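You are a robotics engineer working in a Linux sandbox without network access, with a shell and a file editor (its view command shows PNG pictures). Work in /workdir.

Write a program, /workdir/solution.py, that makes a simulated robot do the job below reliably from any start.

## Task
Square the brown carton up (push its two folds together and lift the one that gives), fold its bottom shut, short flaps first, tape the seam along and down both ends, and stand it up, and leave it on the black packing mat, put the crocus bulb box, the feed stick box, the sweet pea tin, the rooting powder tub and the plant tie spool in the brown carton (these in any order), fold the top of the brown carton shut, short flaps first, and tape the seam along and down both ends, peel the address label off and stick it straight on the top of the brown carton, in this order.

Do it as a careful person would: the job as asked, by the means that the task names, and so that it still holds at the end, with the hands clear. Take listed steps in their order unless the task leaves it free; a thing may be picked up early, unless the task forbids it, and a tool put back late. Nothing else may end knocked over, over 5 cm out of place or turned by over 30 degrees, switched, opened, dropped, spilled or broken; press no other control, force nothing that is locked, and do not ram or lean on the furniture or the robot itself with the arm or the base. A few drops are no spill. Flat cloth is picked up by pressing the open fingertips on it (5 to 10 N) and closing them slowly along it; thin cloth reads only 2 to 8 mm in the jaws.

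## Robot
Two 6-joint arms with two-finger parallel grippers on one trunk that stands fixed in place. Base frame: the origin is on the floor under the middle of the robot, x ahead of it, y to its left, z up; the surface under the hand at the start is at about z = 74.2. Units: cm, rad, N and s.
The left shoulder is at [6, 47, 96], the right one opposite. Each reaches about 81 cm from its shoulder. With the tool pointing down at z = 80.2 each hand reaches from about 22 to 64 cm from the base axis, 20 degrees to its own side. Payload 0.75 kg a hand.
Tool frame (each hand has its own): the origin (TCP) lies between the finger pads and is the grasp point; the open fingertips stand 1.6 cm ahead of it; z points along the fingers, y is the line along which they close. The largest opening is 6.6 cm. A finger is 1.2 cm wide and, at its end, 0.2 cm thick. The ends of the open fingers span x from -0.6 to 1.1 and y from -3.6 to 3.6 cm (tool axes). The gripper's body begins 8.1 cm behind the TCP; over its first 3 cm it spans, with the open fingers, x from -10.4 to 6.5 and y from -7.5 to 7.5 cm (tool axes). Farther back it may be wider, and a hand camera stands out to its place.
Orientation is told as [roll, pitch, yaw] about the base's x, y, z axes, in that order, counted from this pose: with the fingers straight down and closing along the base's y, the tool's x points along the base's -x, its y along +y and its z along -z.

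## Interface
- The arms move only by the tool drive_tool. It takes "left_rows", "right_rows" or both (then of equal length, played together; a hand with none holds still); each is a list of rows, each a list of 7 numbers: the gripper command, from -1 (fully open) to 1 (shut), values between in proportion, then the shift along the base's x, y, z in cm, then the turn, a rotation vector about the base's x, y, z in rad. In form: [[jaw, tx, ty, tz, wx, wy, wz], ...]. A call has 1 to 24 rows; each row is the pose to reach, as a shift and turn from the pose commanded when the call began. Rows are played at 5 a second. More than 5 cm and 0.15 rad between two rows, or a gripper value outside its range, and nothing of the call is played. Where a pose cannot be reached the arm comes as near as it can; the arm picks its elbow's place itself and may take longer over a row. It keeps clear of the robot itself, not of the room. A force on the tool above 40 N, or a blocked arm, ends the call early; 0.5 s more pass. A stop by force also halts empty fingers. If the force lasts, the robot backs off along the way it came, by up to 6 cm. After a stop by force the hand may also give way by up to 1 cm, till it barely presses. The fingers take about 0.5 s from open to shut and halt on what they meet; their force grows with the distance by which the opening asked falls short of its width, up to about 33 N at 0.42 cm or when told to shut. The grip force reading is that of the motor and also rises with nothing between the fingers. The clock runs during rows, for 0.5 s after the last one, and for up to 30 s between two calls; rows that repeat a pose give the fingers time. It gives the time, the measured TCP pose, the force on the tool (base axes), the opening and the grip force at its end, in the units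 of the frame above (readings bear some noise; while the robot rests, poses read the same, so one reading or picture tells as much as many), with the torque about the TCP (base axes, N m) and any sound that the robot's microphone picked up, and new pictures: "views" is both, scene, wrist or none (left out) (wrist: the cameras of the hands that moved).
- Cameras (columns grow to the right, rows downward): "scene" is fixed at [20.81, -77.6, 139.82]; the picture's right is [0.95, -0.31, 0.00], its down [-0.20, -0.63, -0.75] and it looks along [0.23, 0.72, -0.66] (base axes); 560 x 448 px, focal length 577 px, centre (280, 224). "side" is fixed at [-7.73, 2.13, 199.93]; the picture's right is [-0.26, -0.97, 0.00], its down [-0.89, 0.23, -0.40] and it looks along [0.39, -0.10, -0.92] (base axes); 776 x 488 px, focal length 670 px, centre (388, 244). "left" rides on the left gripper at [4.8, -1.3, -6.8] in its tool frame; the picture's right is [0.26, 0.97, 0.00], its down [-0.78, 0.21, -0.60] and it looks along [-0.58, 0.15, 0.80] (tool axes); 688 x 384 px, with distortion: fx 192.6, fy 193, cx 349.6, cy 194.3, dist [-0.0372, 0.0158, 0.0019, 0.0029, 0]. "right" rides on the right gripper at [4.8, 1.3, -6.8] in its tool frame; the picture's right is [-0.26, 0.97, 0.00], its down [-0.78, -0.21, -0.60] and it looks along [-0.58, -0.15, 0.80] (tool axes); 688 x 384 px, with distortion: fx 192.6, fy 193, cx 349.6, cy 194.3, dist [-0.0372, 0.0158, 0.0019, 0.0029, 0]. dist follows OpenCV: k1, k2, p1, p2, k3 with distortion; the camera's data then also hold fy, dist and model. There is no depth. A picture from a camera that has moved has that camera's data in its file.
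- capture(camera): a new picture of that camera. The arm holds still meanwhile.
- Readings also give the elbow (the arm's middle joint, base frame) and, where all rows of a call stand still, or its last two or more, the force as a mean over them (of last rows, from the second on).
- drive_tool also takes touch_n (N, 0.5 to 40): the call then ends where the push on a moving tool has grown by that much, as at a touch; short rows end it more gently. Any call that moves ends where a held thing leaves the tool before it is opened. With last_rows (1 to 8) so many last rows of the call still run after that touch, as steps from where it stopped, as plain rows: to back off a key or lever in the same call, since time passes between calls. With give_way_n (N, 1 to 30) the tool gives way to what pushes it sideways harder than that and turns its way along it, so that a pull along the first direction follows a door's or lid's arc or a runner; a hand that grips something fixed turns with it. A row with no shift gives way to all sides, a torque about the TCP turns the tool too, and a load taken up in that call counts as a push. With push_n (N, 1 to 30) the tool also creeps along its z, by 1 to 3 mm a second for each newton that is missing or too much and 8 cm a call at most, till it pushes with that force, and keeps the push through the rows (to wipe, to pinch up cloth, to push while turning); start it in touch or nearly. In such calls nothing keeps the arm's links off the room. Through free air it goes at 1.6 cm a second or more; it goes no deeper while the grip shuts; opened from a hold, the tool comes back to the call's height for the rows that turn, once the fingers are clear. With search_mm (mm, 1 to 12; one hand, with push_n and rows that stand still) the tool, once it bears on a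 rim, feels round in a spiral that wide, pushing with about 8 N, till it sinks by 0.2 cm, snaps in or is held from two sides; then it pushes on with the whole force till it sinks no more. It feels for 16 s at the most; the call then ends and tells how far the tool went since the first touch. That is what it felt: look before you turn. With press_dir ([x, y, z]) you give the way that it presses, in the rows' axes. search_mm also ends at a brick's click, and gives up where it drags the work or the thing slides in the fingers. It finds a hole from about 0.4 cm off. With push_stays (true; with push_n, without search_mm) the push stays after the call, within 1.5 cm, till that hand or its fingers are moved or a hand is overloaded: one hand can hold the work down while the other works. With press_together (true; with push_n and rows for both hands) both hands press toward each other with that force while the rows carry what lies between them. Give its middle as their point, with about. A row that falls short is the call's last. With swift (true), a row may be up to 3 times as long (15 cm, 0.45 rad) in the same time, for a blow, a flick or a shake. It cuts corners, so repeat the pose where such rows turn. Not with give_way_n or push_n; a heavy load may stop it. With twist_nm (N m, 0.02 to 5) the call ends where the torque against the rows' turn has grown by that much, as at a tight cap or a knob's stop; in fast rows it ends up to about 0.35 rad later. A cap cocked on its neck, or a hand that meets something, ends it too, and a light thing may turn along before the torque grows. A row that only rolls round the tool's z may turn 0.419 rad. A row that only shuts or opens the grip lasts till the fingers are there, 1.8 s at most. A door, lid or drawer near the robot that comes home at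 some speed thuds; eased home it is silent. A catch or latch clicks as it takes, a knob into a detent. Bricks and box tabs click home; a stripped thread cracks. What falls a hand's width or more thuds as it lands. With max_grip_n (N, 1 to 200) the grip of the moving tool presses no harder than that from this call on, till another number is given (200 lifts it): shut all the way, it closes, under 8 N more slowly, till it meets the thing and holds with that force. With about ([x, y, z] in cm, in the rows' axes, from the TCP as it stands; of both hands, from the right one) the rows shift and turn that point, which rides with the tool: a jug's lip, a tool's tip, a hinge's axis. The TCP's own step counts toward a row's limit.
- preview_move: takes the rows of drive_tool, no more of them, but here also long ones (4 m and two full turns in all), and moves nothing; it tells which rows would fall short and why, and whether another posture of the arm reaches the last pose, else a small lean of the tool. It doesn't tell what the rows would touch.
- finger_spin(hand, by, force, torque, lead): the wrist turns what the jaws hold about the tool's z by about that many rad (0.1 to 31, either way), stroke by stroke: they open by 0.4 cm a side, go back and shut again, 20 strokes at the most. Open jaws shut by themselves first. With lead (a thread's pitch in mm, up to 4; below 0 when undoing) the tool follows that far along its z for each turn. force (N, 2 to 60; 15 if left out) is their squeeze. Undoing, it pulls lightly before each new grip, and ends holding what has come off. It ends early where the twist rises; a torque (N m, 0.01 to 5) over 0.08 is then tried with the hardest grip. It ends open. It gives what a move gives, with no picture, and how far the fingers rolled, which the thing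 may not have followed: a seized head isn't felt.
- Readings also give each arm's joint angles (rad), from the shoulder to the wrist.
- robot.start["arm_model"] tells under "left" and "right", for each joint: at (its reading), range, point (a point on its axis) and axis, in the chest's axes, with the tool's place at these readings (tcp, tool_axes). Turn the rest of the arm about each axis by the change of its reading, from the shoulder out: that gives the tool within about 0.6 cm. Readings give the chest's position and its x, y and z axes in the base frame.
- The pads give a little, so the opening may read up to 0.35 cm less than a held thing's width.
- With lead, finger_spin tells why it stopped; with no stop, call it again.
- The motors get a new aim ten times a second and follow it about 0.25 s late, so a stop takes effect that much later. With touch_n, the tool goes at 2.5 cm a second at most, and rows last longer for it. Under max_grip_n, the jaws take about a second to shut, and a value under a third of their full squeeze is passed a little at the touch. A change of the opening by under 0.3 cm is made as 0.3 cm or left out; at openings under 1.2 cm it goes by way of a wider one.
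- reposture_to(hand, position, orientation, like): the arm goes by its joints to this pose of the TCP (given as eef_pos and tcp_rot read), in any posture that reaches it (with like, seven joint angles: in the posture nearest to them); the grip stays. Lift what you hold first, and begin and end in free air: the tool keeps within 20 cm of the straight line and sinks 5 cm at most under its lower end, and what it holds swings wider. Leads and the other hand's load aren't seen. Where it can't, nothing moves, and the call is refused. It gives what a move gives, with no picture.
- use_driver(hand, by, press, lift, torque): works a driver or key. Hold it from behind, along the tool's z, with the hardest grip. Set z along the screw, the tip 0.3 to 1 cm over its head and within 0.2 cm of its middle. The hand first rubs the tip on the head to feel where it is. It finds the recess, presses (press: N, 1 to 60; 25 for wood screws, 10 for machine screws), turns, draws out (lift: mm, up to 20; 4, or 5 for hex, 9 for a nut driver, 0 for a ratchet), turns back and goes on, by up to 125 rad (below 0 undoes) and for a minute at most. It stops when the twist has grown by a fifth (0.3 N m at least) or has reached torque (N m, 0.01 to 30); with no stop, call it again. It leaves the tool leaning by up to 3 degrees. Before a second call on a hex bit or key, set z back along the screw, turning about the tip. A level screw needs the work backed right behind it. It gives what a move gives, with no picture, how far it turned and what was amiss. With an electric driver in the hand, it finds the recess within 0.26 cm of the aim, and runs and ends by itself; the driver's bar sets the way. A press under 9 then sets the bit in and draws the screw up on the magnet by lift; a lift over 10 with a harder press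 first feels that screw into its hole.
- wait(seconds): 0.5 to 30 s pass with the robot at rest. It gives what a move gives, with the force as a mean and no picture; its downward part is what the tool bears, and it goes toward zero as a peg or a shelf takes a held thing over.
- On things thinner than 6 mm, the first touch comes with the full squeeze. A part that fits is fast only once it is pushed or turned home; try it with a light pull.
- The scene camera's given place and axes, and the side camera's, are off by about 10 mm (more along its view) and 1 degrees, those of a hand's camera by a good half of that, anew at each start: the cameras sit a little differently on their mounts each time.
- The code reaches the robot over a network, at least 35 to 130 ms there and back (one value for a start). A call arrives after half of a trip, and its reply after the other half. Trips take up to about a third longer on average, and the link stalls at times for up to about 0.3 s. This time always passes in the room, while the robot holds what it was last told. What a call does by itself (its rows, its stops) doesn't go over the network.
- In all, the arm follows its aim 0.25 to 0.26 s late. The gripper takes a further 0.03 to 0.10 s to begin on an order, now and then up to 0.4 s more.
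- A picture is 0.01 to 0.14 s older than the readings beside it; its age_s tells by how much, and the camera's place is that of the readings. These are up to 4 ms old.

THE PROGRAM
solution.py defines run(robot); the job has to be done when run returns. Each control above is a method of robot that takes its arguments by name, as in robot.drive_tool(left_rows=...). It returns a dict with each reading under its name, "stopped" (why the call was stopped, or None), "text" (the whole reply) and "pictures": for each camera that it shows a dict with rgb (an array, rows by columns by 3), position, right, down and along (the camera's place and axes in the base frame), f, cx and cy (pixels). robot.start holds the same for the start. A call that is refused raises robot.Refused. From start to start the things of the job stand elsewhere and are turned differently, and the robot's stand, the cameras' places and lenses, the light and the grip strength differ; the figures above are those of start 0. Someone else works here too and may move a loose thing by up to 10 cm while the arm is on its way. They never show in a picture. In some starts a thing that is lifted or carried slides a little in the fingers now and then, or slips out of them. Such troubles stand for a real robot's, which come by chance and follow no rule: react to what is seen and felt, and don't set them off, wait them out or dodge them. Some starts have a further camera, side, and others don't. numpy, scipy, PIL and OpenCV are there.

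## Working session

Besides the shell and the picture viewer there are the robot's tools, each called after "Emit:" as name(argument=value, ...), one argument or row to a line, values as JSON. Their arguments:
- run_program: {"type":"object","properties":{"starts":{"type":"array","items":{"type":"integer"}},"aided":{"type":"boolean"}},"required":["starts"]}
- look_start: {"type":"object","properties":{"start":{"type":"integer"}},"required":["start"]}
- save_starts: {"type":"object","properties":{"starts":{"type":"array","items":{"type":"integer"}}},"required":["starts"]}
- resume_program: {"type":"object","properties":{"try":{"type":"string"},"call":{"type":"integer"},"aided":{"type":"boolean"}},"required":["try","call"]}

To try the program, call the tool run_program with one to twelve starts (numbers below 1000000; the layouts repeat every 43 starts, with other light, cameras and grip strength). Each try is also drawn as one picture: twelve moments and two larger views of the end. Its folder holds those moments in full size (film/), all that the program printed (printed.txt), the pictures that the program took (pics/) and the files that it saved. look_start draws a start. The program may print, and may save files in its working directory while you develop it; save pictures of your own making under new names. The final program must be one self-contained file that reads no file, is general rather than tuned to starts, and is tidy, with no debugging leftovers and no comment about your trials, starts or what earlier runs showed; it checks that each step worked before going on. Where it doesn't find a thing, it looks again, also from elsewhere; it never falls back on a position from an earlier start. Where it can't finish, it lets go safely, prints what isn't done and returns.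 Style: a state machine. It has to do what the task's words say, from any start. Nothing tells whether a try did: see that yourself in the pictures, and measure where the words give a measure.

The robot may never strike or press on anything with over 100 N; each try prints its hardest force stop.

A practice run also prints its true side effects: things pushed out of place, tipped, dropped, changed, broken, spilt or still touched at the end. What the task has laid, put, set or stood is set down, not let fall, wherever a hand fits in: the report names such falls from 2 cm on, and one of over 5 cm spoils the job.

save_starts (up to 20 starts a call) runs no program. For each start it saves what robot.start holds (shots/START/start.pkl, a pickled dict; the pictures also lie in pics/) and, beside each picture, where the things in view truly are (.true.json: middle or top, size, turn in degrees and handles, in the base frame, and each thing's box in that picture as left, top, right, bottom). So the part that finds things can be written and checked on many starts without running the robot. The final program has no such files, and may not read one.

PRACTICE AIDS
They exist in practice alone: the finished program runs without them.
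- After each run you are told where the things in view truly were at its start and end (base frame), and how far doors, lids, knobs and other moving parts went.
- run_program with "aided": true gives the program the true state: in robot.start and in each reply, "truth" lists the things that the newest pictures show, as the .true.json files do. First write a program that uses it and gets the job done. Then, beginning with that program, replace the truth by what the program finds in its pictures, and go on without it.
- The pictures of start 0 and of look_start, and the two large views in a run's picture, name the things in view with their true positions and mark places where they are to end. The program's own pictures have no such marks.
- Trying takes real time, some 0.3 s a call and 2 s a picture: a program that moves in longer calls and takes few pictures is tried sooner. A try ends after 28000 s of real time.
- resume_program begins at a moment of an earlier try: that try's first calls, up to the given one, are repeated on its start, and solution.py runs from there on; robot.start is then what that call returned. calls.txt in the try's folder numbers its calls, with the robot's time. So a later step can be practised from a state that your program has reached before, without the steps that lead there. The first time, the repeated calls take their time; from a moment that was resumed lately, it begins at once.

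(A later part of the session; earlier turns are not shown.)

```bash
cd /workdir && for s in 0 2 6 8 13 22 27 30 31 37; do echo "--- $s"; sed -n '/== .*square_up/,/== .*stand_on_top/p' runs/104_start$s/log.txt | grep -E 'touch|flat|f[0-9]+ |square_up' | cut -c1-200; done
```

```text
--- 0
--- 2
== #125 t187 r223 square_up
#129 see carton [ 39.2 -18.3  17.4] q1.6 moved 0.1 _[ 36.2 -11.1  74.4] y-73 t0 bbf0 bw178 ftf0 ltf0 lw2 rbf0
#139 touch 37.24 l[0.1 0.  0.1] F[-5 12  3] w5.3 r[-0.4 -0.1 -0.1] F[ 8 -3 -5] w6.6 _[ 36.4 -11.4  74.4] y-73 t0 bbf0 bw178 lbf0 ltf0 lw2 rbf0
#140 flat 37.21 h 0.49 l[ 0.  -0.2  0.3] F[-7 16  2] w5.3 r[-0.5 -0.2 -0.2] F[ 6 -6 -4] w6.6 _[ 41.2 -10.2  74.4] y-91 t0 bbf0 btf0 bw178 lbf0 ltf0 lw2 rbf0
#150 f26 -0.04 l[ 0.9 -0.3  0.5] F[-7 34 -2] w5.3 r[-0.3 -0.2  0.1] F[ -3 -26   0] w6.6 _[ 41.8 -10.2  76. ] y-91 t8 bbf0 btf0 bw178 lbf0 ltf0 lw2 rbf0
square_up: the fold did not give
#159 see carton [ 42.  -17.4  -0.9] q1.7 moved 3.0 _[41.6 -9.9 74.4] y-91 t0 bw178 fbf0 lbf0 lw2 rbf0 rw2
#169 touch 35.69 l[-0.4 -0.8  0.6] F[-3  6  4] w5.3 r[0.2 0.6 0.1] F[-4 -3  1] w6.6 _[41.6 -9.5 74.4] y-92 t0 btf0 bw178 lbf0 ltf0 lw2 rbf0 rw2
#170 flat 35.19 h 0.91 l[-0.3 -1.1  0.7] F[ 6 -5  1] w5.3 r[0.3 0.8 0.3] F[-2 -4  1] w6.6 _[41.4 -9.  74.4] y-90 t0 bbf0 bw178 lbf0 ltf0 lw2 rbf0 rw2
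square_up: a finger slipped over a fold
#178 see carton [ 42.  -15.9   0.6] q1.7 moved 1.5 _[41.3 -8.4 74.4] y-90 t0 bw178 lbf0 ltf0 lw2 rbf0 rw2
#188 touch 37.12 l[ 0.1 -0.1  0.1] F[-7 12  1] w5.3 r[-0.2 -0.2 -0.2] F[-2 -5 -2] w6.6 _[41.4 -8.7 74.4] y-90 t0 bbf0 bw178 lbf0 ltf0 lw2 rbf0 rw2
#189 flat 37.08 h 0.48 l[ 0.1 -0.1 -0.1] F[ 6 -2 -4] w5.3 r[-0.4 -0.1 -0.2] F[ 6 -5 -5] w6.6 _[ 41.1 -10.   74.4] y-90 t0 bbf0 bw178 lbf0 ltf0 lw2 rbf0 rw2
#199 f26 -0.08 l[ 0.3 -0.2  0.1] F[-3 29  1] w5.3 r[-0.2 -0.2 -0. ] F[ -3 -27   1] w6.6 _[ 41.3 -10.   76. ] y-90 t9 bbf0 bw177 lbf0 ltf0 lw2 rbf0 rw2
square_up: the fold did not give
#208 see carton [ 41.8 -17.3  -0.1] q1.7 moved 1.4 _[41.2 -9.8 74.4] y-90 t0 bbf0 bw178 lbf0 lw2 rbf0 rw2
#218 touch 35.72 l[-0.6 -1.   0.4] F[-5  7  2] w5.3 r[-0.6  0.4 -0.2] F[-2 -2 -2] w6.6 _[41.3 -9.6 74.4] y-90 t0 bbf0 bw178 lbf0 ltf0 lw2 rbf0 rw2
#219 flat 34.79 h 0.65 l[-0.6 -1.3  0.5] F[ 4 -3 -1] w5.3 r[-0.5  1.  -0. ] F[ 0 -3 -1] w6.6 _[41.3 -8.9 74.4] y-90 t0 bbf0 bw178 lbf0 ltf0 lw2 rbf0 rw2
square_up: a finger slipped over a fold
--- 6
== #75 t110 r178 square_up
#79 see carton [ 38.5 -22.    0.5] q1.7 moved 0.1 _[ 38.5 -14.5  74.4] y-90 t0 bw178 lbf0 ltf0 lw2 rbf0 rw2
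#89 touch 37.33 l[ 0.3 -0.   0.1] F[-1  7  1] w5.3 r[-0.2 -0.2 -0.2] F[-2 -7 -4] w6.6 _[ 38.6 -14.8  74.4] y-90 t0 bbf0 bw178 ltf0 lw2 rbf0 rtf0 rw2
#90 flat 37.29 h 0.48 l[ 0.4 -0.1  0.2] F[ 7 -1  1] w5.3 r[-0.5 -0.3 -0.2] F[  6 -10  -3] w6.6 _[ 37.  -15.   74.4] y-91 t0 bbf0 bw178 ltf0 lw2 rbf0 rtf0 rw2
#100 f26 0.02 l[ 0.5 -0.2  0.4] F[ 0 26  5] w5.3 r[-0.2 -0.2  0.1] F[  2 -26   0] w6.6 _[ 37.1 -14.9  76. ] y-90 t9 bw178 lbf0 ltf0 lw2 rbf0 rtf0 rw2
square_up: the fold did not give
#109 see carton [ 36.8 -22.3  -0.4] q1.7 moved 1.8 _[ 37.  -14.8  74.4] y-90 t0 bw178 lbf0 ltf0 lw2 rbf0 rw2
#119 touch 37.32 l[0.4 0.1 0.1] F[-5 12  3] w5.3 r[-0.  -0.1 -0.1] F[-1 -6 -3] w6.6 _[ 37.  -15.   74.4] y-91 t0 bbf0 bw178 ltf0 lw2 rbf0 rtf0 rw2
#120 flat 37.24 h 0.78 l[ 0.4 -0.1  0.2] F[6 1 1] w5.3 r[ 0.1 -0.2  0.1] F[ -2 -10   2] w6.6 _[ 37.2 -14.9  74.4] y-90 t0 bbf0 bw178 ltf0 lw2 rbf0 rtf0 rw2
#130 f26 0.04 l[ 0.7 -0.2  0.5] F[ 4 20  6] w5.3 r[ 0.1 -0.2  0.1] F[  2 -26  -1] w6.6 _[ 37.3 -14.9  76. ] y-90 t9 bw178 lbf0 ltf0 lw2 rbf0 rtf0 rw2
square_up: the fold did not give
#139 see carton [ 36.8 -22.2  -0.8] q1.7 moved 0.2 _[ 37.  -14.6  74.4] y-91 t0 bw178 lbf0 ltf0 lw2 rbf0 rw2
#149 touch 37.32 l[0.3 0.2 0.1] F[-8 19  4] w5.3 r[-0.  0.  0.] F[-2 -7  0] w6.6 _[ 37.  -14.7  74.4] y-91 t0 bbf0 bw178 ltf0 lw2 rbf0 rtf0 rw2
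#150 flat 37.26 h 0.72 l[0.5 0.  0.2] F[ 6 -1  2] w5.3 r[ 0.  -0.1  0.1] F[-6 -9  1] w6.6 _[ 37.1 -14.8  74.4] y-90 t0 bbf0 bw177 ltf0 lw2 rbf0 rtf0 rw2
#155 f16 0.64 l[ 0.6 -0.3  0.4] F[ 1 12  1] w5.3 r[-0.1  0.4 -0. ] F[ -1 -13  -2] w6.6 _[ 37.1 -15.1  74.4] y-90 t0 bbf0 bw157 ltf0 lw22 rbf0 rtf0 rw22
#156 70 l[ 0.5  0.4 -0. ] F[-7 14  3] w5.3 r[ 0.1 -0.2  0.1] F[ 0 -4 -2] w6.6 _[ 37.5 -20.1  74.5] y-91 t1 bbf0 btf0 bw110 lbf0 ltf0 lw70 rw70
#157 92 l[ 0.3  0.2 -0.2] F[ 6 -7 -6] w5.3 r[0.2 0.6 1.4] F[-2  1 23] w6.5 _[ 37.4 -20.3  74.6] y-90 t1 bbf0 btf0 bw83 lbf0 ltf0 lw96 rw96
#159 132 l[ 0.1  0.3 -0.3] F[ 3 -4 -4] w5.3 r[0.1 0.2 0.5] F[-6 -6  6] w6.6 _[ 37.3 -20.5  74.4] y-90 t0 bbf0 btf0 bw45 ltf0 lw135 rbf0 rw135
#165 see carton [ 37.5 -21.4   0.2  91.4] q1.5 moved 1.2 _[ 37.3 -21.3  74.4] y-90 t0 bbf0 bw89 lbf0 ltf0 lw90 rbf0 rtf0 rw90
--- 8
== #42 t71 r124 square_up
#46 see carton [43.7 -7.2 -0.7] q1.8 moved 0.1 _[43.5  0.5 74.4] y-90 t0 bbf0 bw178 lbf0 lw2 rbf0 rw2
#56 touch 37.25 l[0.3 0.1 0.1] F[-5  9  2] w5.3 r[-0.1 -0.1 -0.1] F[-3 -7  0] w6.6 _[43.7  0.4 74.4] y-90 t0 bbf0 bw178 ltf0 lw2 rbf0 rtf0 rw2
#57 flat 37.17 h 0.45 l[ 0.3 -0.2  0.2] F[ 7  1 -3] w5.3 r[ 0.1 -0.2 -0.2] F[ 6 -6 -4] w6.6 _[41.5  0.4 74.4] y-90 t0 bbf0 bw178 lbf0 lw2 rbf0 rtf0 rw2
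#67 f26 -0.01 l[ 0.4 -0.2  0.4] F[-1 24  5] w5.3 r[ 0.4 -0.2 -0.1] F[  3 -26   1] w6.6 _[41.6  0.5 76. ] y-89 t8 bw178 lbf0 ltf0 lw2 rbf0 rtf0 rw2
square_up: the fold did not give
#76 see carton [41.6 -7.  -0.4] q1.8 moved 2.1 _[41.4  0.7 74.4] y-90 t0 bw178 lbf0 lw2 rbf0 rtf0 rw2
#87 touch 37.27 l[0.5 0.2 0.1] F[-2  8  2] w5.3 r[0.2 0.1 0.3] F[-5 -8  1] w6.6 _[41.4  0.7 74.4] y-90 t0 btf0 bw178 ltf0 lw2 rbf0 rtf0 rw2
#88 flat 37.21 h 0.64 l[ 0.4 -0.   0.2] F[ 6  4 -1] w5.3 r[ 0.1 -0.1 -0. ] F[ 4 -7 -2] w6.6 _[41.3  0.6 74.6] y-90 t1 btf0 bw178 ltf0 lw2 rbf0 rtf0 rw2
#98 f26 -0.02 l[ 0.6 -0.   0.4] F[-5 28  2] w5.3 r[ 0.5 -0.1 -0. ] F[  5 -24  -1] w6.6 _[41.6  0.6 76.1] y-90 t7 bw177 lbf0 ltf0 lw2 rbf0 rtf0 rw2
square_up: the fold did not give
#107 see carton [41.4 -7.  -0.4] q1.7 moved 0.2 _[41.2  0.7 74.4] y-90 t0 bbf0 bw177 lbf0 lw2 rbf0 rw2
#117 touch 37.29 l[0.4 0.3 0.1] F[-5 10  4] w5.3 r[-0.3  0.1  0. ] F[-5 -7  0] w6.6 _[41.3  0.8 74.4] y-90 t0 bbf0 bw177 ltf0 lw2 rbf0 rtf0 rw2
#118 flat 37.19 h 0.76 l[0.3 0.1 0.2] F[ 7  1 -1] w5.3 r[-0.1  0.   0.1] F[ -4 -10   0] w6.6 _[41.4  0.7 74.4] y-89 t0 bbf0 bw176 lbf0 lw3 rbf0 rtf0 rw3
#120 f10 0.52 l[ 0.3 -0.   0.4] F[2 5 1] w5.3 r[-0.3  0.4 -0.3] F[ 1 -6 -4] w6.6 _[41.3  0.5 74.4] y-90 t0 bw158 lbf0 ltf0 lw21 rbf0 rtf0 rw21
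#121 70 l[ 0.5  0.5 -0. ] F[-7  8  2] w5.3 r[ 0.2 -0.7 -0.2] F[ 0 -3 -3] w6.6 _[41.9 -8.1 74.5] y-90 t1 bbf0 bw112 lbf0 ltf0 lw67 rbf0 rw67
#122 92 l[ 0.3  0.2 -0.2] F[ 5 -2 -5] w5.3 r[0.1 0.2 1.3] F[-3 -4 16] w6.6 _[41.7 -8.3 74.7] y-90 t2 bbf0 btf0 bw85 lbf0 ltf0 lw94 rw94
#124 132 l[-0.  -0.2  0.4] F[ 5 -3 -3] w5.3 r[-0.1  0.2  0.5] F[-6 -7  3] w6.6 _[41.6 -8.4 74.4] y-90 t0 bbf0 btf0 bw46 lbf0 lw133 rbf0 rw134
#130 see carton [41.6 -9.9  0.1 89.3] q1.6 moved 1.3 _[41.3 -9.7 74.4] y-89 t0 bbf0 btf0 bw90 lbf0 lw89 rbf0 rtf0 rw89
--- 13
== #27 t25 r91 square_up
#31 see carton [ 42.2 -12.   15.3] q1.7 moved 0.1 _[40.4 -4.4 74.4] y-74 t0 bbf0 bw178 ftf0 ltf0 lw2 rbf0
#41 touch 37.26 l[0.3 0.1 0.1] F[-6 12  4] w5.3 r[0.4 0.1 0.2] F[ 1 -5 -3] w6.6 _[40.4 -4.8 74.4] y-74 t0 bbf0 bw178 lbf0 ltf0 lw2 rbf0
#42 flat 37.07 h 0.60 l[ 0.  -0.3  0.3] F[4 3 0] w5.3 r[ 0.4 -0.2 -0. ] F[ -3 -12  -1] w6.6 _[41.3  5.3 74.8] y-90 t1 bbf0 btf0 bw178 lbf0 ltf0 lw2 rbf0
#52 f26 -0.01 l[ 0.1 -0.2  0.4] F[-6 28  5] w5.3 r[ 0.5 -0.2 -0.2] F[  1 -26   0] w6.6 _[41.3  5.4 76.3] y-90 t7 bbf0 btf0 bw178 lbf0 ltf0 lw2 rbf0
square_up: the fold did not give
#61 see carton [40.8 -2.2 -1.2] q1.8 moved 9.9 _[41.2  5.6 74.4] y-91 t0 bw178 fbf0 ftf0 lbf0 ltf0 lw2
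#65 see carton [40.9 -2.3 -0.6] q1.7 moved 0.1 _[41.2  5.6 74.4] y-91 t0 bbf0 btf0 bw178 fbf0 lbf0 ltf0 lw2
#74 touch 37.15 l[0.3 0.3 0.1] F[-5 11  6] w5.3 r[0.4 0.3 0.5] F[-5 -8  3] w6.6 _[40.9  5.6 74.4] y-90 t0 bbf0 btf0 bw178 ftf0 lbf0 ltf0 lw2
#75 flat 37.11 h 1.10 l[ 0.1 -0.   0.2] F[ 4  5 -2] w5.3 r[ 0.7 -0.   0.4] F[ -3 -11   2] w6.6 _[40.8  5.5 74.4] y-89 t0 bbf0 btf0 bw178 ftf0 lbf0 ltf0 lw2
#79 f14 0.50 l[ 0.4 -0.1  0.4] F[ 0 12  6] w5.3 r[ 0.3  0.4 -0.1] F[ 2 -9 -3] w6.6 _[40.5  5.4 74.4] y-90 t0 bbf0 btf0 bw160 ftf0 lbf0 ltf0 lw19
#80 70 l[ 0.3  0.4 -0.1] F[-5  8  2] w5.3 r[ 0.6 -0.5 -0. ] F[-1 -2 -2] w6.6 _[40.8 -3.3 74.5] y-89 t1 bbf0 btf0 bw111 ftf0 lbf0 ltf0 lw68
#81 92 l[0.1 0.1 0.1] F[1 0 1] w5.3 r[0.4 0.1 1.4] F[ 0 -1 14] w6.6 _[40.7 -3.5 74.9] y-89 t3 bbf0 btf0 bw84 ftf0 lbf0 ltf0 lw95
#83 132 l[-0.1 -0.   0. ] F[ 6 -1 -3] w5.3 r[-0.   0.2  0.5] F[-6 -9  2] w6.6 _[40.4 -3.8 74.4] y-89 t0 bbf0 btf0 bw45 ftf0 lbf0 ltf0 lw135
#89 see carton [40.1 -5.4  0.9 90.1] q1.6 moved 1.9 bbf0 btf0 bw89 lbf0 ltf0 lw90 rbf0 rtf0 rw90
--- 22
== #43 t75 r140 square_up
#47 see carton [ 41.2 -25.6  13.3] q1.7 moved 0.1 _[ 39.  -18.5  74.4] y-77 t0 bbf0 bw178 lbf0 ltf0 lw2 rbf0
#58 touch 37.40 l[ 0.3 -0.   0.1] F[-9 20  2] w5.3 r[ 0.3 -0.2  0.2] F[ 6 -5 -4] w6.6 _[ 39.2 -18.9  74.4] y-78 t0 bbf0 btf0 bw178 lbf0 ltf0 lw2 rbf0
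#59 flat 37.30 h 0.50 l[ 0.2 -0.2  0.1] F[ 8 -3 -3] w5.3 r[ 0.  -0.3 -0.1] F[  5 -10  -4] w6.6 _[ 41.4 -14.7  74.6] y-92 t1 bbf0 btf0 bw178 lbf0 ltf0 lw2 rbf0
#68 f24 0.71 l[ 0.4 -0.4  0.4] F[-5 30  1] w5.3 r[0.2 0.3 0.4] F[ -2 -22   2] w6.6 _[ 41.5 -14.9  74.7] y-92 t2 bbf0 btf0 bw154 lbf0 ltf0 lw25 rbf0
#69 70 l[0.4 0.1 0.3] F[-8 14  1] w5.3 r[ 0.2 -0.3 -0. ] F[ 0 -3 -4] w6.6 _[ 41.6 -20.6  74.9] y-93 t3 bbf0 btf0 bw107 lbf0 ltf0 lw72 rbf0
#70 92 l[ 0.1  0.1 -0.3] F[  9 -10  -6] w5.3 r[0.3 0.4 1.2] F[ 1  1 21] w6.5 _[ 41.4 -20.4  74.9] y-92 t3 bbf0 btf0 bw83 lbf0 ltf0 lw96 rbf0
#72 132 l[0.1 0.1 0. ] F[ 5 -5 -3] w5.3 r[0.  0.2 0.4] F[-4 -5  3] w6.6 _[ 40.9 -20.7  74.4] y-91 t0 bbf0 btf0 bw45 lbf0 ltf0 lw135 rbf0
#78 see carton [ 41.4 -20.9  -0.2  89.9] q1.5 moved 0.9 _[ 40.9 -21.2  74.4] y-91 t0 bbf0 bw89 lbf0 lw90 rbf0 rtf0 rw90
--- 27
== #92 t138 r209 square_up
#96 see carton [ 41.  -22.   19.1] q1.7 moved 0.1 _[ 38.2 -14.9  74.4] y-71 t0 bbf0 bw178 ftf0 lbf0 ltf0 lw2 rbf0
#108 touch 37.34 l[0.2 0.1 0.2] F[-5 12  2] w5.3 r[ 0.  -0.2 -0. ] F[ 5 -6 -4] w6.6 _[ 38.2 -15.2  74.4] y-71 t0 bbf0 btf0 bw178 lbf0 ltf0 lw2 rbf0
#109 flat 37.24 h 0.52 l[ 0.1 -0.1  0.2] F[ 7 -2 -2] w5.3 r[-0.  -0.2 -0.1] F[ 6 -7 -4] w6.6 _[41.  -9.4 74.4] y-90 t0 bbf0 btf0 bw178 lbf0 ltf0 lw2 rbf0
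#119 f26 0.06 l[ 0.3 -0.   0.5] F[-8 33  2] w5.3 r[ 0.2 -0.1  0.1] F[ -1 -28   0] w6.6 _[41.2 -9.3 76. ] y-90 t9 bbf0 btf0 bw178 lbf0 ltf0 lw2 rbf0
square_up: the fold did not give
#128 see carton [ 41.4 -16.8  -0.4] q1.8 moved 5.3 _[41.1 -9.2 74.4] y-90 t0 fbf0 ftf0 lbf0 ltf0 lw2 rbf0 rw2
#132 see carton [ 41.4 -16.8  -0.2] q1.8 moved 0.0 _[41.1 -9.2 74.4] y-90 t0 bbf0 bw178 fbf0 lbf0 lw2 rbf0 rw2
#143 touch 37.26 l[0.1 0.3 0.1] F[-4 10  4] w5.3 r[ 0.4  0.1 -0. ] F[-2 -7 -1] w6.6 _[41.2 -9.2 74.4] y-91 t0 btf0 bw178 ltf0 lw2 rbf0 rtf0 rw2
#144 flat 37.25 h 0.84 l[0.3 0.1 0.2] F[6 1 1] w5.3 r[ 0.6 -0.   0.2] F[ -5 -12   1] w6.6 _[41.3 -9.2 74.5] y-90 t0 btf0 bw178 ltf0 lw2 rbf0 rtf0 rw2
#154 f26 0.06 l[0.3 0.1 0.5] F[-9 35  6] w5.3 r[0.5 0.  0.2] F[ -1 -26   0] w6.6 _[41.3 -9.1 76. ] y-90 t9 bw178 lbf0 ltf0 lw2 rbf0 rtf0 rw2
square_up: the fold did not give
#163 see carton [ 41.1 -16.7  -0.3] q1.8 moved 0.3 _[41.  -9.1 74.4] y-90 t0 bbf0 bw178 lbf0 ltf0 lw2 rbf0 rw2
#174 touch 37.30 l[0.4 0.3 0.1] F[-5 13  4] w5.3 r[0.3 0.1 0.1] F[-2 -6  1] w6.6 _[40.9 -9.2 74.4] y-90 t0 btf0 bw178 ltf0 lw2 rbf0 rtf0 rw2
#175 flat 37.27 h 0.80 l[0.6 0.2 0.2] F[2 5 1] w5.3 r[0.3 0.  0.1] F[ -5 -11   2] w6.6 _[41.  -9.2 74.4] y-90 t0 btf0 bw177 ltf0 lw2 rbf0 rtf0 rw2
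#179 f14 0.71 l[0.7 0.  0.5] F[-2 15  3] w5.3 r[0.1 0.6 0. ] F[ -1 -10   0] w6.6 _[41.  -9.4 74.4] y-90 t0 btf0 bw157 ltf0 lw22 rbf0 rtf0 rw22
#180 70 l[ 0.3  0.2 -0. ] F[-8 12  1] w5.3 r[ 0.2 -0.3 -0.1] F[ 2 -2 -4] w6.6 _[ 41.2 -18.3  74.6] y-91 t1 bbf0 btf0 bw109 lbf0 ltf0 lw70 rw70
#181 92 l[ 0.3  0.1 -0.3] F[ 8 -8 -5] w5.3 r[0.3 0.3 1.1] F[-4  0 17] w6.6 _[ 41.2 -18.3  74.7] y-90 t2 bbf0 btf0 bw84 lbf0 ltf0 lw95 rw95
#183 132 l[ 0.3  0.1 -0. ] F[ 5 -4 -3] w5.3 r[0.3 0.2 0.4] F[-3 -4  3] w6.6 _[ 41.2 -18.3  74.4] y-90 t0 bbf0 btf0 bw45 ltf0 lw134 rtf0 rw134
#189 see carton [ 41.3 -19.3  -0.5  90.1] q1.5 moved 1.3 _[ 41.  -19.1  74.4] y-90 t0 bbf0 bw89 lbf0 lw90 rbf0 rtf0 rw90
--- 30
--- 31
== #60 t96 r135 square_up
#64 see carton [43.3 -6.9 -0.2] q1.6 moved 0.2 _[43.5  0.5 74.4] y-90 t0 bw178 lbf0 ltf0 lw2 rbf0 rw2
#74 touch 37.26 l[0.6 0.4 0.1] F[-5 11  5] w5.3 r[0.1 0.3 0.3] F[-3 -6  1] w6.6 _[43.6  0.6 74.4] y-90 t0 bbf0 btf0 bw178 ltf0 lw2 rbf0 rw2
#75 flat 37.18 h 0.57 l[0.7 0.  0.3] F[ 6  3 -2] w5.3 r[ 0.  -0.1 -0.1] F[ 6 -4 -4] w6.6 _[41.   0.6 74.7] y-91 t1 bbf0 btf0 bw178 ltf0 lw2 rbf0 rw2
#80 f16 0.69 l[ 0.6 -0.   0.5] F[-2 17  6] w5.3 r[0.  0.7 0.1] F[  0 -11  -2] w6.6 _[41.   0.6 74.7] y-91 t2 bbf0 bw156 lbf0 ltf0 lw23 rbf0 rw23
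#81 70 l[1.  0.9 0.1] F[-6 12  5] w5.3 r[ 0.3 -0.4 -0. ] F[ 0 -2 -4] w6.6 _[41.5 -7.7 74.9] y-93 t2 bbf0 btf0 bw113 lbf0 ltf0 lw66 rw66
#82 92 l[ 0.2  0.2 -0.2] F[ 6 -4 -4] w5.3 r[0.2 0.1 1.3] F[-1 -2 16] w6.5 _[41.1 -8.3 74.8] y-91 t3 bbf0 btf0 bw85 lbf0 ltf0 lw94 rw94
#84 132 l[0.2 0.1 0.1] F[ 5 -3 -4] w5.3 r[-0.1  0.4  0.6] F[-3 -5  2] w6.5 _[41.  -8.3 74.4] y-91 t0 bbf0 btf0 bw46 ltf0 lw134 rbf0 rw134
#90 see carton [41.1 -9.2 -0.7 89.2] q1.5 moved 0.9 _[41.2 -9.4 74.4] y-91 t0 bbf0 btf0 bw90 lbf0 lw89 rbf0 rtf0 rw89
--- 37
== #59 t96 r154 square_up
#63 see carton [ 37.1 -18.   -3. ] q1.7 moved 0.1 _[ 37.5 -10.4  74.4] y-93 t0 fbf0 lbf0 ltf0 lw2 rbf0 rw2
#74 touch 37.14 l[0.2 0.2 0.2] F[-4 10  5] w5.3 r[0.2 0.2 0.1] F[-5 -8 -1] w6.6 _[ 37.1 -10.4  74.4] y-92 t0 bbf0 btf0 bw178 ltf0 lw2 rbf0 rw2
#75 flat 37.07 h 0.87 l[ 0.2 -0.2  0.2] F[6 1 0] w5.3 r[ 0.4 -0.2  0.2] F[ -4 -12   2] w6.6 _[38.8 -4.5 74.4] y-89 t0 bbf0 btf0 bw177 ltf0 lw2 rbf0 rw2
#85 f26 0.07 l[ 0.4 -0.2  0.4] F[ 1 25  6] w5.3 r[ 0.4 -0.1  0.1] F[  1 -27   0] w6.6 _[38.9 -4.4 76. ] y-89 t8 btf0 bw177 lbf0 ltf0 lw2 rbf0 rw2
square_up: the fold did not give
#94 see carton [ 38.6 -11.7   0.4] q1.7 moved 6.4 _[38.5 -4.3 74.4] y-89 t0 fbf0 ftf0 lbf0 ltf0 lw2 rbf0
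#98 see carton [ 38.6 -11.8   0.4] q1.7 moved 0.0 _[38.5 -4.3 74.4] y-89 t0 bbf0 bw178 fbf0 lbf0 ltf0 lw2 rw2
#108 touch 37.11 l[0.4 0.3 0.1] F[-3 12  4] w5.3 r[0.3 0.2 0.2] F[-5 -8  1] w6.6 _[38.1 -4.2 74.4] y-88 t0 bbf0 btf0 bw178 ltf0 lw2 rtf0 rw2
#109 flat 37.10 h 0.86 l[0.4 0.1 0.2] F[6 3 1] w5.3 r[0.4 0.1 0.2] F[ -4 -11   1] w6.6 _[38.6 -4.2 74.4] y-89 t0 bbf0 btf0 bw178 ltf0 lw2 rtf0 rw2
#118 f24 0.76 l[ 0.5 -0.1  0.5] F[-2 26  5] w5.3 r[0.3 0.7 0.4] F[  1 -21   2] w6.6 _[38.6 -4.5 74.4] y-89 t0 bbf0 btf0 bw156 ltf0 lw23 rtf0 rw23
#119 70 l[ 0.3  0.3 -0. ] F[-6  9  2] w5.3 r[ 0.3 -0.1  0. ] F[ 1 -2 -4] w6.6 _[ 38.9 -13.3  74.5] y-89 t1 bbf0 btf0 bw110 lbf0 ltf0 lw69 rw69
#120 92 l[ 0.1  0.  -0.3] F[ 8 -6 -6] w5.3 r[0.2 0.5 1.3] F[-1 -1 18] w6.6 _[ 38.8 -13.6  74.7] y-89 t2 bbf0 btf0 bw83 lbf0 ltf0 lw96 rw96
#122 132 l[0.1 0.2 0. ] F[ 6 -2 -2] w5.3 r[0.1 0.4 0.4] F[-4 -5  3] w6.6 _[ 38.8 -13.6  74.4] y-89 t0 bbf0 btf0 bw45 ltf0 lw134 rtf0 rw134
#128 see carton [ 38.6 -14.5   1.3  89.3] q1.5 moved 1.4 _[ 38.4 -14.5  74.4] y-88 t0 bbf0 bw89 lbf0 ltf0 lw90 rbf0 rw90
```

```bash
cd /workdir && for s in 37 6; do echo "--- $s"; grep -n -m1 -B24 -A6 'STOP' runs/104_start$s/log.txt | cut -c1-200; done
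```

```text
--- 37
11-#51 lifted l [-0.   0.1 -0.6] w4.32 rel[-0.  -0.1 -0.1] z81.6 yaw127 tilt2
12-#56 set l [-0.2  0.2 -0. ] w4.32 rel[-0.2 -0.   0. ] z76.1 yaw159 tilt2
13-#59 left l [0.1 0.2 0.1] w6.60 rel[-0.5 -0.1 -5.1] z76.0 yaw159 tilt0
14-== #59 t96 r154 make_room
15-== #59 t96 r154 square_up
16-#63 see carton [ 37.1 -18.   -3. ] q1.7 moved 0.1 _[ 37.5 -10.4  74.4] y-93 t0 fbf0 lbf0 ltf0 lw2 rbf0 rw2
17-#74 touch 37.14 l[0.2 0.2 0.2] F[-4 10  5] w5.3 r[0.2 0.2 0.1] F[-5 -8 -1] w6.6 _[ 37.1 -10.4  74.4] y-92 t0 bbf0 btf0 bw178 ltf0 lw2 rbf0 rw2
18-#75 flat 37.07 h 0.87 l[ 0.2 -0.2  0.2] F[6 1 0] w5.3 r[ 0.4 -0.2  0.2] F[ -4 -12   2] w6.6 _[38.8 -4.5 74.4] y-89 t0 bbf0 btf0 bw177 ltf0 lw2 rbf0 rw2
19-#85 f26 0.07 l[ 0.4 -0.2  0.4] F[ 1 25  6] w5.3 r[ 0.4 -0.1  0.1] F[  1 -27   0] w6.6 _[38.9 -4.4 76. ] y-89 t8 btf0 bw177 lbf0 ltf0 lw2 rbf0 rw2
20-square_up: the fold did not give
21-#94 see carton [ 38.6 -11.7   0.4] q1.7 moved 6.4 _[38.5 -4.3 74.4] y-89 t0 fbf0 ftf0 lbf0 ltf0 lw2 rbf0
22-#98 see carton [ 38.6 -11.8   0.4] q1.7 moved 0.0 _[38.5 -4.3 74.4] y-89 t0 bbf0 bw178 fbf0 lbf0 ltf0 lw2 rw2
23-#108 touch 37.11 l[0.4 0.3 0.1] F[-3 12  4] w5.3 r[0.3 0.2 0.2] F[-5 -8  1] w6.6 _[38.1 -4.2 74.4] y-88 t0 bbf0 btf0 bw178 ltf0 lw2 rtf0 rw2
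24-#109 flat 37.10 h 0.86 l[0.4 0.1 0.2] F[6 3 1] w5.3 r[0.4 0.1 0.2] F[ -4 -11   1] w6.6 _[38.6 -4.2 74.4] y-89 t0 bbf0 btf0 bw178 ltf0 lw2 rtf0 rw2
25-#118 f24 0.76 l[ 0.5 -0.1  0.5] F[-2 26  5] w5.3 r[0.3 0.7 0.4] F[  1 -21   2] w6.6 _[38.6 -4.5 74.4] y-89 t0 bbf0 btf0 bw156 ltf0 lw23 rtf0 rw23
26-#119 70 l[ 0.3  0.3 -0. ] F[-6  9  2] w5.3 r[ 0.3 -0.1  0. ] F[ 1 -2 -4] w6.6 _[ 38.9 -13.3  74.5] y-89 t1 bbf0 btf0 bw110 lbf0 ltf0 lw69 rw69
27-#120 92 l[ 0.1  0.  -0.3] F[ 8 -6 -6] w5.3 r[0.2 0.5 1.3] F[-1 -1 18] w6.6 _[ 38.8 -13.6  74.7] y-89 t2 bbf0 btf0 bw83 lbf0 ltf0 lw96 rw96
28-#122 132 l[0.1 0.2 0. ] F[ 6 -2 -2] w5.3 r[0.1 0.4 0.4] F[-4 -5  3] w6.6 _[ 38.8 -13.6  74.4] y-89 t0 bbf0 btf0 bw45 ltf0 lw134 rtf0 rw134
29-#128 see carton [ 38.6 -14.5   1.3  89.3] q1.5 moved 1.4 _[ 38.4 -14.5  74.4] y-88 t0 bbf0 bw89 lbf0 ltf0 lw90 rbf0 rw90
30-== #128 t190 r263 stand_on_top
31-#133 gripped l[-0.2  0.1  0.1] F[ 3 -2  0] w6.6 r[ 0.1  0.1 -0. ] F[0 1 0] w0.2 _[ 38.6 -14.5  74.4] y-89 t0 bbf0 btf0 bw90 lbf0 lw90 rbf0 rw90
32-#137 down l[-0.2  0.1  0.1] F[2 0 0] w6.6 r[-0.   0.1  0.2] F[0 2 7] w0.2 _[43.1 -4.9 86.9] y136 t90 bbf0 btf0 bw92 lbf0 lw88 rbf0 rw88
33-== #139 t215 r288 fold_short_flaps
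34-#143 see carton [ 37.7 -10.1 -44.3   0.8  -0.7   5.7  -0.3  -0.9] q1.5 moved 0.2 carton off [ 0.1 -0.1  0.3]_[43.  -4.8 86.8] y136 t90 bbf0 bw92 fbf0 lbf0 lw88 rbf0 rw88
35:  #148 STOP stopped in row 1 (right hand): the held thing left the tool; the commanded pose is now the measured one
36-#148 pinched l[ 0.1 -0.2  0.3] F[-2  1 -1] w6.6 r[0. 0. 0.] F[1 0 0] w1.7 _[42.7 -5.4 86.8] y135 t90 bbf-1 bw90 fbf0 lbf159 ltf0 lw89 rbf0
37-#155 see carton [ 38.2 -11.2 -45.9  -1.2  49.7   6.4   0.5  -4.3] q1.6 moved 1.2 carton off [ 0.1 -0.4  0.9]_[43.4 -6.1 86.8] y135 t90 bbf-1 bw90 fbf0 lbf95 lw89 rbf0 rw89
38-  #160 STOP stopped in row 1 (right hand): the held thing left the tool; the commanded pose is now the measured one
39-#160 pinched l[0.  0.  0.1] F[-1  0  0] w6.6 r[0. 0. 0.] F[ 1 -2  0] w1.8 _[43.4 -5.6 86.9] y139 t90 bbf-1 btf1 bw92 fbf0 rbf155 rtf0 rw87
40-#167 see carton [ 37.7 -10.7 -41.7   1.1  90.   89.5  -0.7  -2.9] q1.6 moved 0.7 carton off [ 0.2 -0.2  0.7]_[42.8 -5.2 86.8] y139 t90 bbf-1 bw92 fbf0 lbf95 lw87 rbf95 rw87
41-== #167 t266 r344 seal
--- 6
23-#89 touch 37.33 l[ 0.3 -0.   0.1] F[-1  7  1] w5.3 r[-0.2 -0.2 -0.2] F[-2 -7 -4] w6.6 _[ 38.6 -14.8  74.4] y-90 t0 bbf0 bw178 ltf0 lw2 rbf0 rtf0 rw2
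24-#90 flat 37.29 h 0.48 l[ 0.4 -0.1  0.2] F[ 7 -1  1] w5.3 r[-0.5 -0.3 -0.2] F[  6 -10  -3] w6.6 _[ 37.  -15.   74.4] y-91 t0 bbf0 bw178 ltf0 lw2 rbf0 rtf0 rw2
25-#100 f26 0.02 l[ 0.5 -0.2  0.4] F[ 0 26  5] w5.3 r[-0.2 -0.2  0.1] F[  2 -26   0] w6.6 _[ 37.1 -14.9  76. ] y-90 t9 bw178 lbf0 ltf0 lw2 rbf0 rtf0 rw2
26-square_up: the fold did not give
27-#109 see carton [ 36.8 -22.3  -0.4] q1.7 moved 1.8 _[ 37.  -14.8  74.4] y-90 t0 bw178 lbf0 ltf0 lw2 rbf0 rw2
28-#119 touch 37.32 l[0.4 0.1 0.1] F[-5 12  3] w5.3 r[-0.  -0.1 -0.1] F[-1 -6 -3] w6.6 _[ 37.  -15.   74.4] y-91 t0 bbf0 bw178 ltf0 lw2 rbf0 rtf0 rw2
29-#120 flat 37.24 h 0.78 l[ 0.4 -0.1  0.2] F[6 1 1] w5.3 r[ 0.1 -0.2  0.1] F[ -2 -10   2] w6.6 _[ 37.2 -14.9  74.4] y-90 t0 bbf0 bw178 ltf0 lw2 rbf0 rtf0 rw2
30-#130 f26 0.04 l[ 0.7 -0.2  0.5] F[ 4 20  6] w5.3 r[ 0.1 -0.2  0.1] F[  2 -26  -1] w6.6 _[ 37.3 -14.9  76. ] y-90 t9 bw178 lbf0 ltf0 lw2 rbf0 rtf0 rw2
31-square_up: the fold did not give
32-#139 see carton [ 36.8 -22.2  -0.8] q1.7 moved 0.2 _[ 37.  -14.6  74.4] y-91 t0 bw178 lbf0 ltf0 lw2 rbf0 rw2
33-#149 touch 37.32 l[0.3 0.2 0.1] F[-8 19  4] w5.3 r[-0.  0.  0.] F[-2 -7  0] w6.6 _[ 37.  -14.7  74.4] y-91 t0 bbf0 bw178 ltf0 lw2 rbf0 rtf0 rw2
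34-#150 flat 37.26 h 0.72 l[0.5 0.  0.2] F[ 6 -1  2] w5.3 r[ 0.  -0.1  0.1] F[-6 -9  1] w6.6 _[ 37.1 -14.8  74.4] y-90 t0 bbf0 bw177 ltf0 lw2 rbf0 rtf0 rw2
35-#155 f16 0.64 l[ 0.6 -0.3  0.4] F[ 1 12  1] w5.3 r[-0.1  0.4 -0. ] F[ -1 -13  -2] w6.6 _[ 37.1 -15.1  74.4] y-90 t0 bbf0 bw157 ltf0 lw22 rbf0 rtf0 rw22
36-#156 70 l[ 0.5  0.4 -0. ] F[-7 14  3] w5.3 r[ 0.1 -0.2  0.1] F[ 0 -4 -2] w6.6 _[ 37.5 -20.1  74.5] y-91 t1 bbf0 btf0 bw110 lbf0 ltf0 lw70 rw70
37-#157 92 l[ 0.3  0.2 -0.2] F[ 6 -7 -6] w5.3 r[0.2 0.6 1.4] F[-2  1 23] w6.5 _[ 37.4 -20.3  74.6] y-90 t1 bbf0 btf0 bw83 lbf0 ltf0 lw96 rw96
38-#159 132 l[ 0.1  0.3 -0.3] F[ 3 -4 -4] w5.3 r[0.1 0.2 0.5] F[-6 -6  6] w6.6 _[ 37.3 -20.5  74.4] y-90 t0 bbf0 btf0 bw45 ltf0 lw135 rbf0 rw135
39-#165 see carton [ 37.5 -21.4   0.2  91.4] q1.5 moved 1.2 _[ 37.3 -21.3  74.4] y-90 t0 bbf0 bw89 lbf0 ltf0 lw90 rbf0 rtf0 rw90
40-== #165 t237 r316 stand_on_top
41-#169 gripped l[-0.   0.1  0.1] F[ 3 -1  1] w6.6 r[0.1 0.3 0.1] F[-1 -2  4] w0.2 _[ 37.6 -21.2  74.4] y-90 t0 bbf0 btf0 bw89 fbf0 lbf0 lw90 rbf0 rw90
42-#173 down l[-0.1  0.2  0.1] F[ 1 -2  0] w6.6 r[-0.1  0.3  0.3] F[-2 -1  9] w0.3 _[43.2 -8.8 86.8] y135 t90 bbf0 btf0 bw92 lbf0 lw87 rbf0 rw87
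43-== #175 t262 r338 fold_short_flaps
44-#179 see carton [ 37.6 -13.9 -45.4   1.6   3.8   1.6   2.3   0.6] q1.5 moved 0.2 carton off [ 0.3 -0.1  0.4]_[43.2 -8.8 86.8] y135 t90 bbf0 bw92 fbf0 lbf0 lw87 rbf0 rw87
45-#184 pinched l[ 0.  -0.1  0.3] F[-2  2  0] w6.6 r[-0.2 -0.2 -0.5] F[1 2 1] w1.8 _[43.2 -9.1 86.8] y133 t90 bbf-1 bw91 fbf0 lbf157 ltf0 lw89 rbf0
46-#191 see carton [ 38.3 -15.2 -47.5   0.3 128.3   1.9   2.6   1.3] q1.5 moved 1.4 carton off [ 0.1 -0.1  0.5]_[ 43.9 -10.1  86.8] y133 t90 bbf-1 bw91 fbf0 lbf93 lw88 rbf0 rw88
47:  #196 STOP stopped in row 1 (right hand): the held thing left the tool; the commanded pose is now the measured one
48-#196 pinched l[ 0.2 -0.1  0.2] F[-3  3 -2] w6.6 r[0. 0. 0.] F[1 1 0] w1.6 _[ 43.9 -10.   86.8] y135 t90 bbf-1 btf1 bw92 fbf0 rbf161 rtf0 rw87
49-#203 see carton [ 37.6 -14.4 -45.7   1.3  90.   81.2  -0.3  -1. ] q1.5 moved 1.0 carton off [ 0.3 -0.1  0.7]_[43.2 -9.3 86.8] y135 t90 bbf-1 bw92 fbf0 lbf93 lw87 rbf96 rw87
50-== #203 t315 r397 seal
51-#206 right down l[-0.9 -0.5 -0.6] F[ 3 -2  1] w0.0 r[-0.5  0.  -0.1] F[-1  2 14] w6.6 _[ 42.6 -10.6  86.8] y135 t90 bbf90 bw92 fbf1 lbf93 lw87 rbf96 rw87
52-#207 down l[-0.4 -0.1 -0.5] F[ 2 -3 12] w0.0 r[-0.5 -0.  -0.1] F[-1  1 15] w6.6 _[ 42.5 -10.6  86.8] y135 t90 bbf90 bw92 fbf90 lbf93 lw87 rbf96 rw87
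53-#211 held l[0.  0.2 0.3] F[ 0  1 18] w6.6 r[ 0.1 -0.1  0.2] F[ 0  0 -4] w6.6 _[ 43.  -10.8  86.8] y135 t90 bbf90 bw87 fbf90 lbf94 rbf96 rtf0 rw92
```

```bash
cd /workdir && for s in 13 22; do echo "--- $s"; grep -m1 -B16 -A3 '^seal:' runs/104_start$s/log.txt | cut -c1-200; done
```

```text
--- 13
#83 132 l[-0.1 -0.   0. ] F[ 6 -1 -3] w5.3 r[-0.   0.2  0.5] F[-6 -9  2] w6.6 _[40.4 -3.8 74.4] y-89 t0 bbf0 btf0 bw45 ftf0 lbf0 ltf0 lw135
#89 see carton [40.1 -5.4  0.9 90.1] q1.6 moved 1.9 bbf0 btf0 bw89 lbf0 ltf0 lw90 rbf0 rtf0 rw90
== #89 t139 r200 stand_on_top
#95 gripped l[-0.2  0.2  0. ] F[ 4 -1  2] w6.6 r[ 0.1 -0.1  0.1] F[ 0  4 -1] w0.2 bbf-1 btf0 bw90 fbf0 lbf0 lw89 rbf0 rtf0 rw89
#99 down l[-0.3  0.3 -0. ] F[ 1 -1  0] w6.6 r[0.  0.1 0.3] F[1 0 9] w0.2 bbf-1 btf0 bw91 fbf0 lbf0 lw88 rbf0 rw88
== #101 t164 r221 fold_short_flaps
#105 see carton [ 40.2 -10.5 -45.2   0.9   1.2   2.5   4.1   0.2] q1.6 moved 0.7 carton off [0.3 0.4 1.2]_[46.  -4.9 86.8] y136 t90 bbf0 bw91 fbf0 lbf0 lw88 rbf0 rw88
#110 pinched l[-0.  -0.3  0.3] F[-2  3 -1] w6.6 r[-0.3 -0.4 -0.8] F[2 1 1] w1.8 _[45.7 -5.5 86.8] y134 t90 bbf-1 bw90 fbf0 ftf0 lbf158 ltf0 lw89
#117 see carton [ 40.7 -12.  -46.8  -1.4 102.7   2.9   4.9  -0.5] q1.7 moved 1.6 carton off [0.  0.4 0.8]_[46.5 -6.4 86.8] y134 t90 bbf-1 bw90 fbf0 lbf94 lw89 rbf0 rw89
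#122 pinched l[0.2 0.  0. ] F[-2  2 -1] w6.6 r[-0.5 -0.3 -1.3] F[5 6 0] w1.6 _[46.5 -6.3 86.8] y138 t90 bbf-1 btf1 bw92 fbf0 rbf163 rtf0 rw87
#129 see carton [ 40.  -11.3 -42.9   1.2  90.   94.7   4.   -0.5] q1.6 moved 1.0 carton off [0.3 0.4 0.9]_[45.6 -5.5 86.8] y138 t90 bbf-1 bw92 fbf0 lbf94 lw87 rbf97 rw87
== #129 t216 r286 seal
#132 right down l[-0.9 -0.5 -0.3] F[-1  0  1] w0.0 r[-0.7  0.5 -0.2] F[-2  4 13] w6.5 _[44.7 -6.7 86.8] y138 t90 bbf90 bw92 fbf1 lbf94 lw87 rbf97 rw87
#133 down l[-0.5 -0.1 -0.5] F[ 1 -1 11] w0.0 r[-0.7  0.5 -0.2] F[-2  4 14] w6.5 _[44.6 -6.6 86.8] y138 t90 bbf90 bw92 fbf90 lbf94 lw88 rbf97 rw88
#137 held l[0.1 0.1 0.4] F[ 0  1 19] w6.6 r[ 0.  -0.  -0.4] F[4 5 1] w6.6 _[45.1 -6.9 86.8] y139 t90 bbf90 bw87 fbf90 lbf94 lw92 rbf97 rw92
#141 see carton [ 40.4 -13.1 -42.2  -1.4  90.   90.   90.   90. ] q1.6 moved 1.5 carton off [-0.5  0.1  1.2]_[45.1 -6.9 86.8] y139 t90 bbf90 bw87 fbf90 lbf94 rbf97 rtf0 rw92
seal: the right arm cannot reach [ 51. -37.  93.]
#153 see carton [ 40.3 -13.1 -41.6  -1.3  90.   90.   97.9  56.1] q1.6 moved 0.1 carton off [-0.3  0.5  1.6]_[45.3 -6.7 86.8] y140 t90 bbf53 btf1 bw88 fbf53 lbf94 lw91 rbf97 rw91
#156 right down l[-1.1 -1.   0. ] F[-4  6  0] w0.0 r[-0.5  0.3 -0.1] F[-1  4 17] w6.6 _[45.3 -7.  86.8] y140 t90 bbf90 btf3 bw88 fbf53 lbf94 lw91 rbf97 rw91
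#157 down l[-2.2 -1.1 -0.5] F[-1 -5 11] w0.0 r[-0.5  0.3 -0.1] F[ 1  5 14] w6.6 _[45.3 -7.  86.8] y140 t90 bbf90 btf2 bw88 fbf89 lbf96 lw91 rbf97 rw91
--- 22
#134 see tape gun [ 63.4 -58.8  -5. ] q1.6 moved 0.2 None
#137 gun l[0.1 0.2 0.4] F[ 0  2 19] w6.6 r[-0.  -0.1 -0.1] F[-1  0  5] w2.1 _[ 45.1 -11.3  86.8] y139 t90 bbf90 bw87 fbf89 lbf95 rbf91 rw92
#140 up l[0.  0.2 0.4] F[ 0  1 19] w6.6 r[-0.3 -0.  -1. ] F[ 0  0 -8] w2.1 _[ 45.  -11.3  86.8] y139 t90 bbf90 bw87 fbf89 lbf95 rbf91 rw92
#143 [15.1 -0.  -5.2] true [15.2 -0.1 -5.8 -9.5] F [  0   1 -10] w2.09 carton off [-0.7 -0.6  1.4]
#145 [11.9 -0.  -5.3] true [ 12.1  -0.   -5.9 -10.4] F [ 8  5 -8] w2.09 carton off [-0.7 -0.6  1.4]
#147 [11.7  0.1  0.8] true [ 12.1   0.2  -0.  -10.3] F [ 2 -1 -8] w2.09 carton off [-0.8 -0.5  1.4]
#149 [ 3.  -0.2  2. ] true [ 3.2 -0.3  1.5 -3.6] F [4 4 4] w2.07 carton off [-0.7 -0.6  1.4]
#154 [-9.9 -0.1  1.4] true [-9.  -0.1  1.5 44.9] F [ 5 -4  3] w2.11 carton off [-0.7 -0.6  1.4]
#158 [-13.5  -0.1  -0.9] true [-13.   -0.2  -1.1  58.8] F [-3  0 -1] w2.09 carton off [-0.7 -0.5  1.4]
#160 [-12.1  -0.1  -4.3] true [-13.   -0.4  -5.9  54.4] F [-6  0  0] w2.21 carton off [-0.7 -0.5  1.4]
#162 [-11.9  -0.2  -5.2] true [-13.   -0.5  -6.9  50. ] F [-9  4 -8] w2.21 carton off [-0.7 -0.5  1.4]
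#164 [-11.8  -0.2  -5.7] true [-13.   -0.5  -7.3  44.8] F [-8  4 -8] w2.21 carton off [-0.7 -0.5  1.4]
#166 [-12.1  -0.   -5.5] true [-13.5  -0.5  -7.1  40.4] F [-8  4 -6] w2.21 carton off [-0.6 -0.5  1.4]
#168 [-12.7   0.1  -5.8] true [-14.   -0.6  -7.1  35.7] F [-10   4  -3] w2.21 carton off [-0.7 -0.5  1.4]
  #169 heard snap
#170 [-18.   -0.1   4.5] true [-19.3   0.1   3.6  18. ] F [ 0 -1 -9] w2.18 carton off [-0.7 -0.5  1.4]
seal: the left arm cannot reach [ 47. -11.  97.]
#187 see carton [ 40.7 -17.  -41.5  -3.4  90.   90.  110.   98.1] q1.4 moved 0.3 carton off [-0.4 -0.5  0.5]_[ 45.1 -11.3  86.8] y139 t90 bbf90 bw87 fbf90 lbf95 lw92 rbf91 rw92
#190 right down l[-1.3 -1.   0. ] F[-7  6  2] w0.0 r[-0.4 -0.  -0.2] F[-3  1 16] w6.5 _[ 45.3 -11.   86.8] y139 t90 bbf90 bw87 fbf90 lbf95 lw92 rbf91 rw92
#191 down l[-1.8 -0.7 -0.5] F[ 0 -5 14] w0.0 r[-0.4  0.  -0.2] F[-3  0 16] w6.5 _[ 45.3 -11.   86.8] y139 t90 bbf90 bw87 fbf90 lbf95 lw92 rbf91 rw92
```

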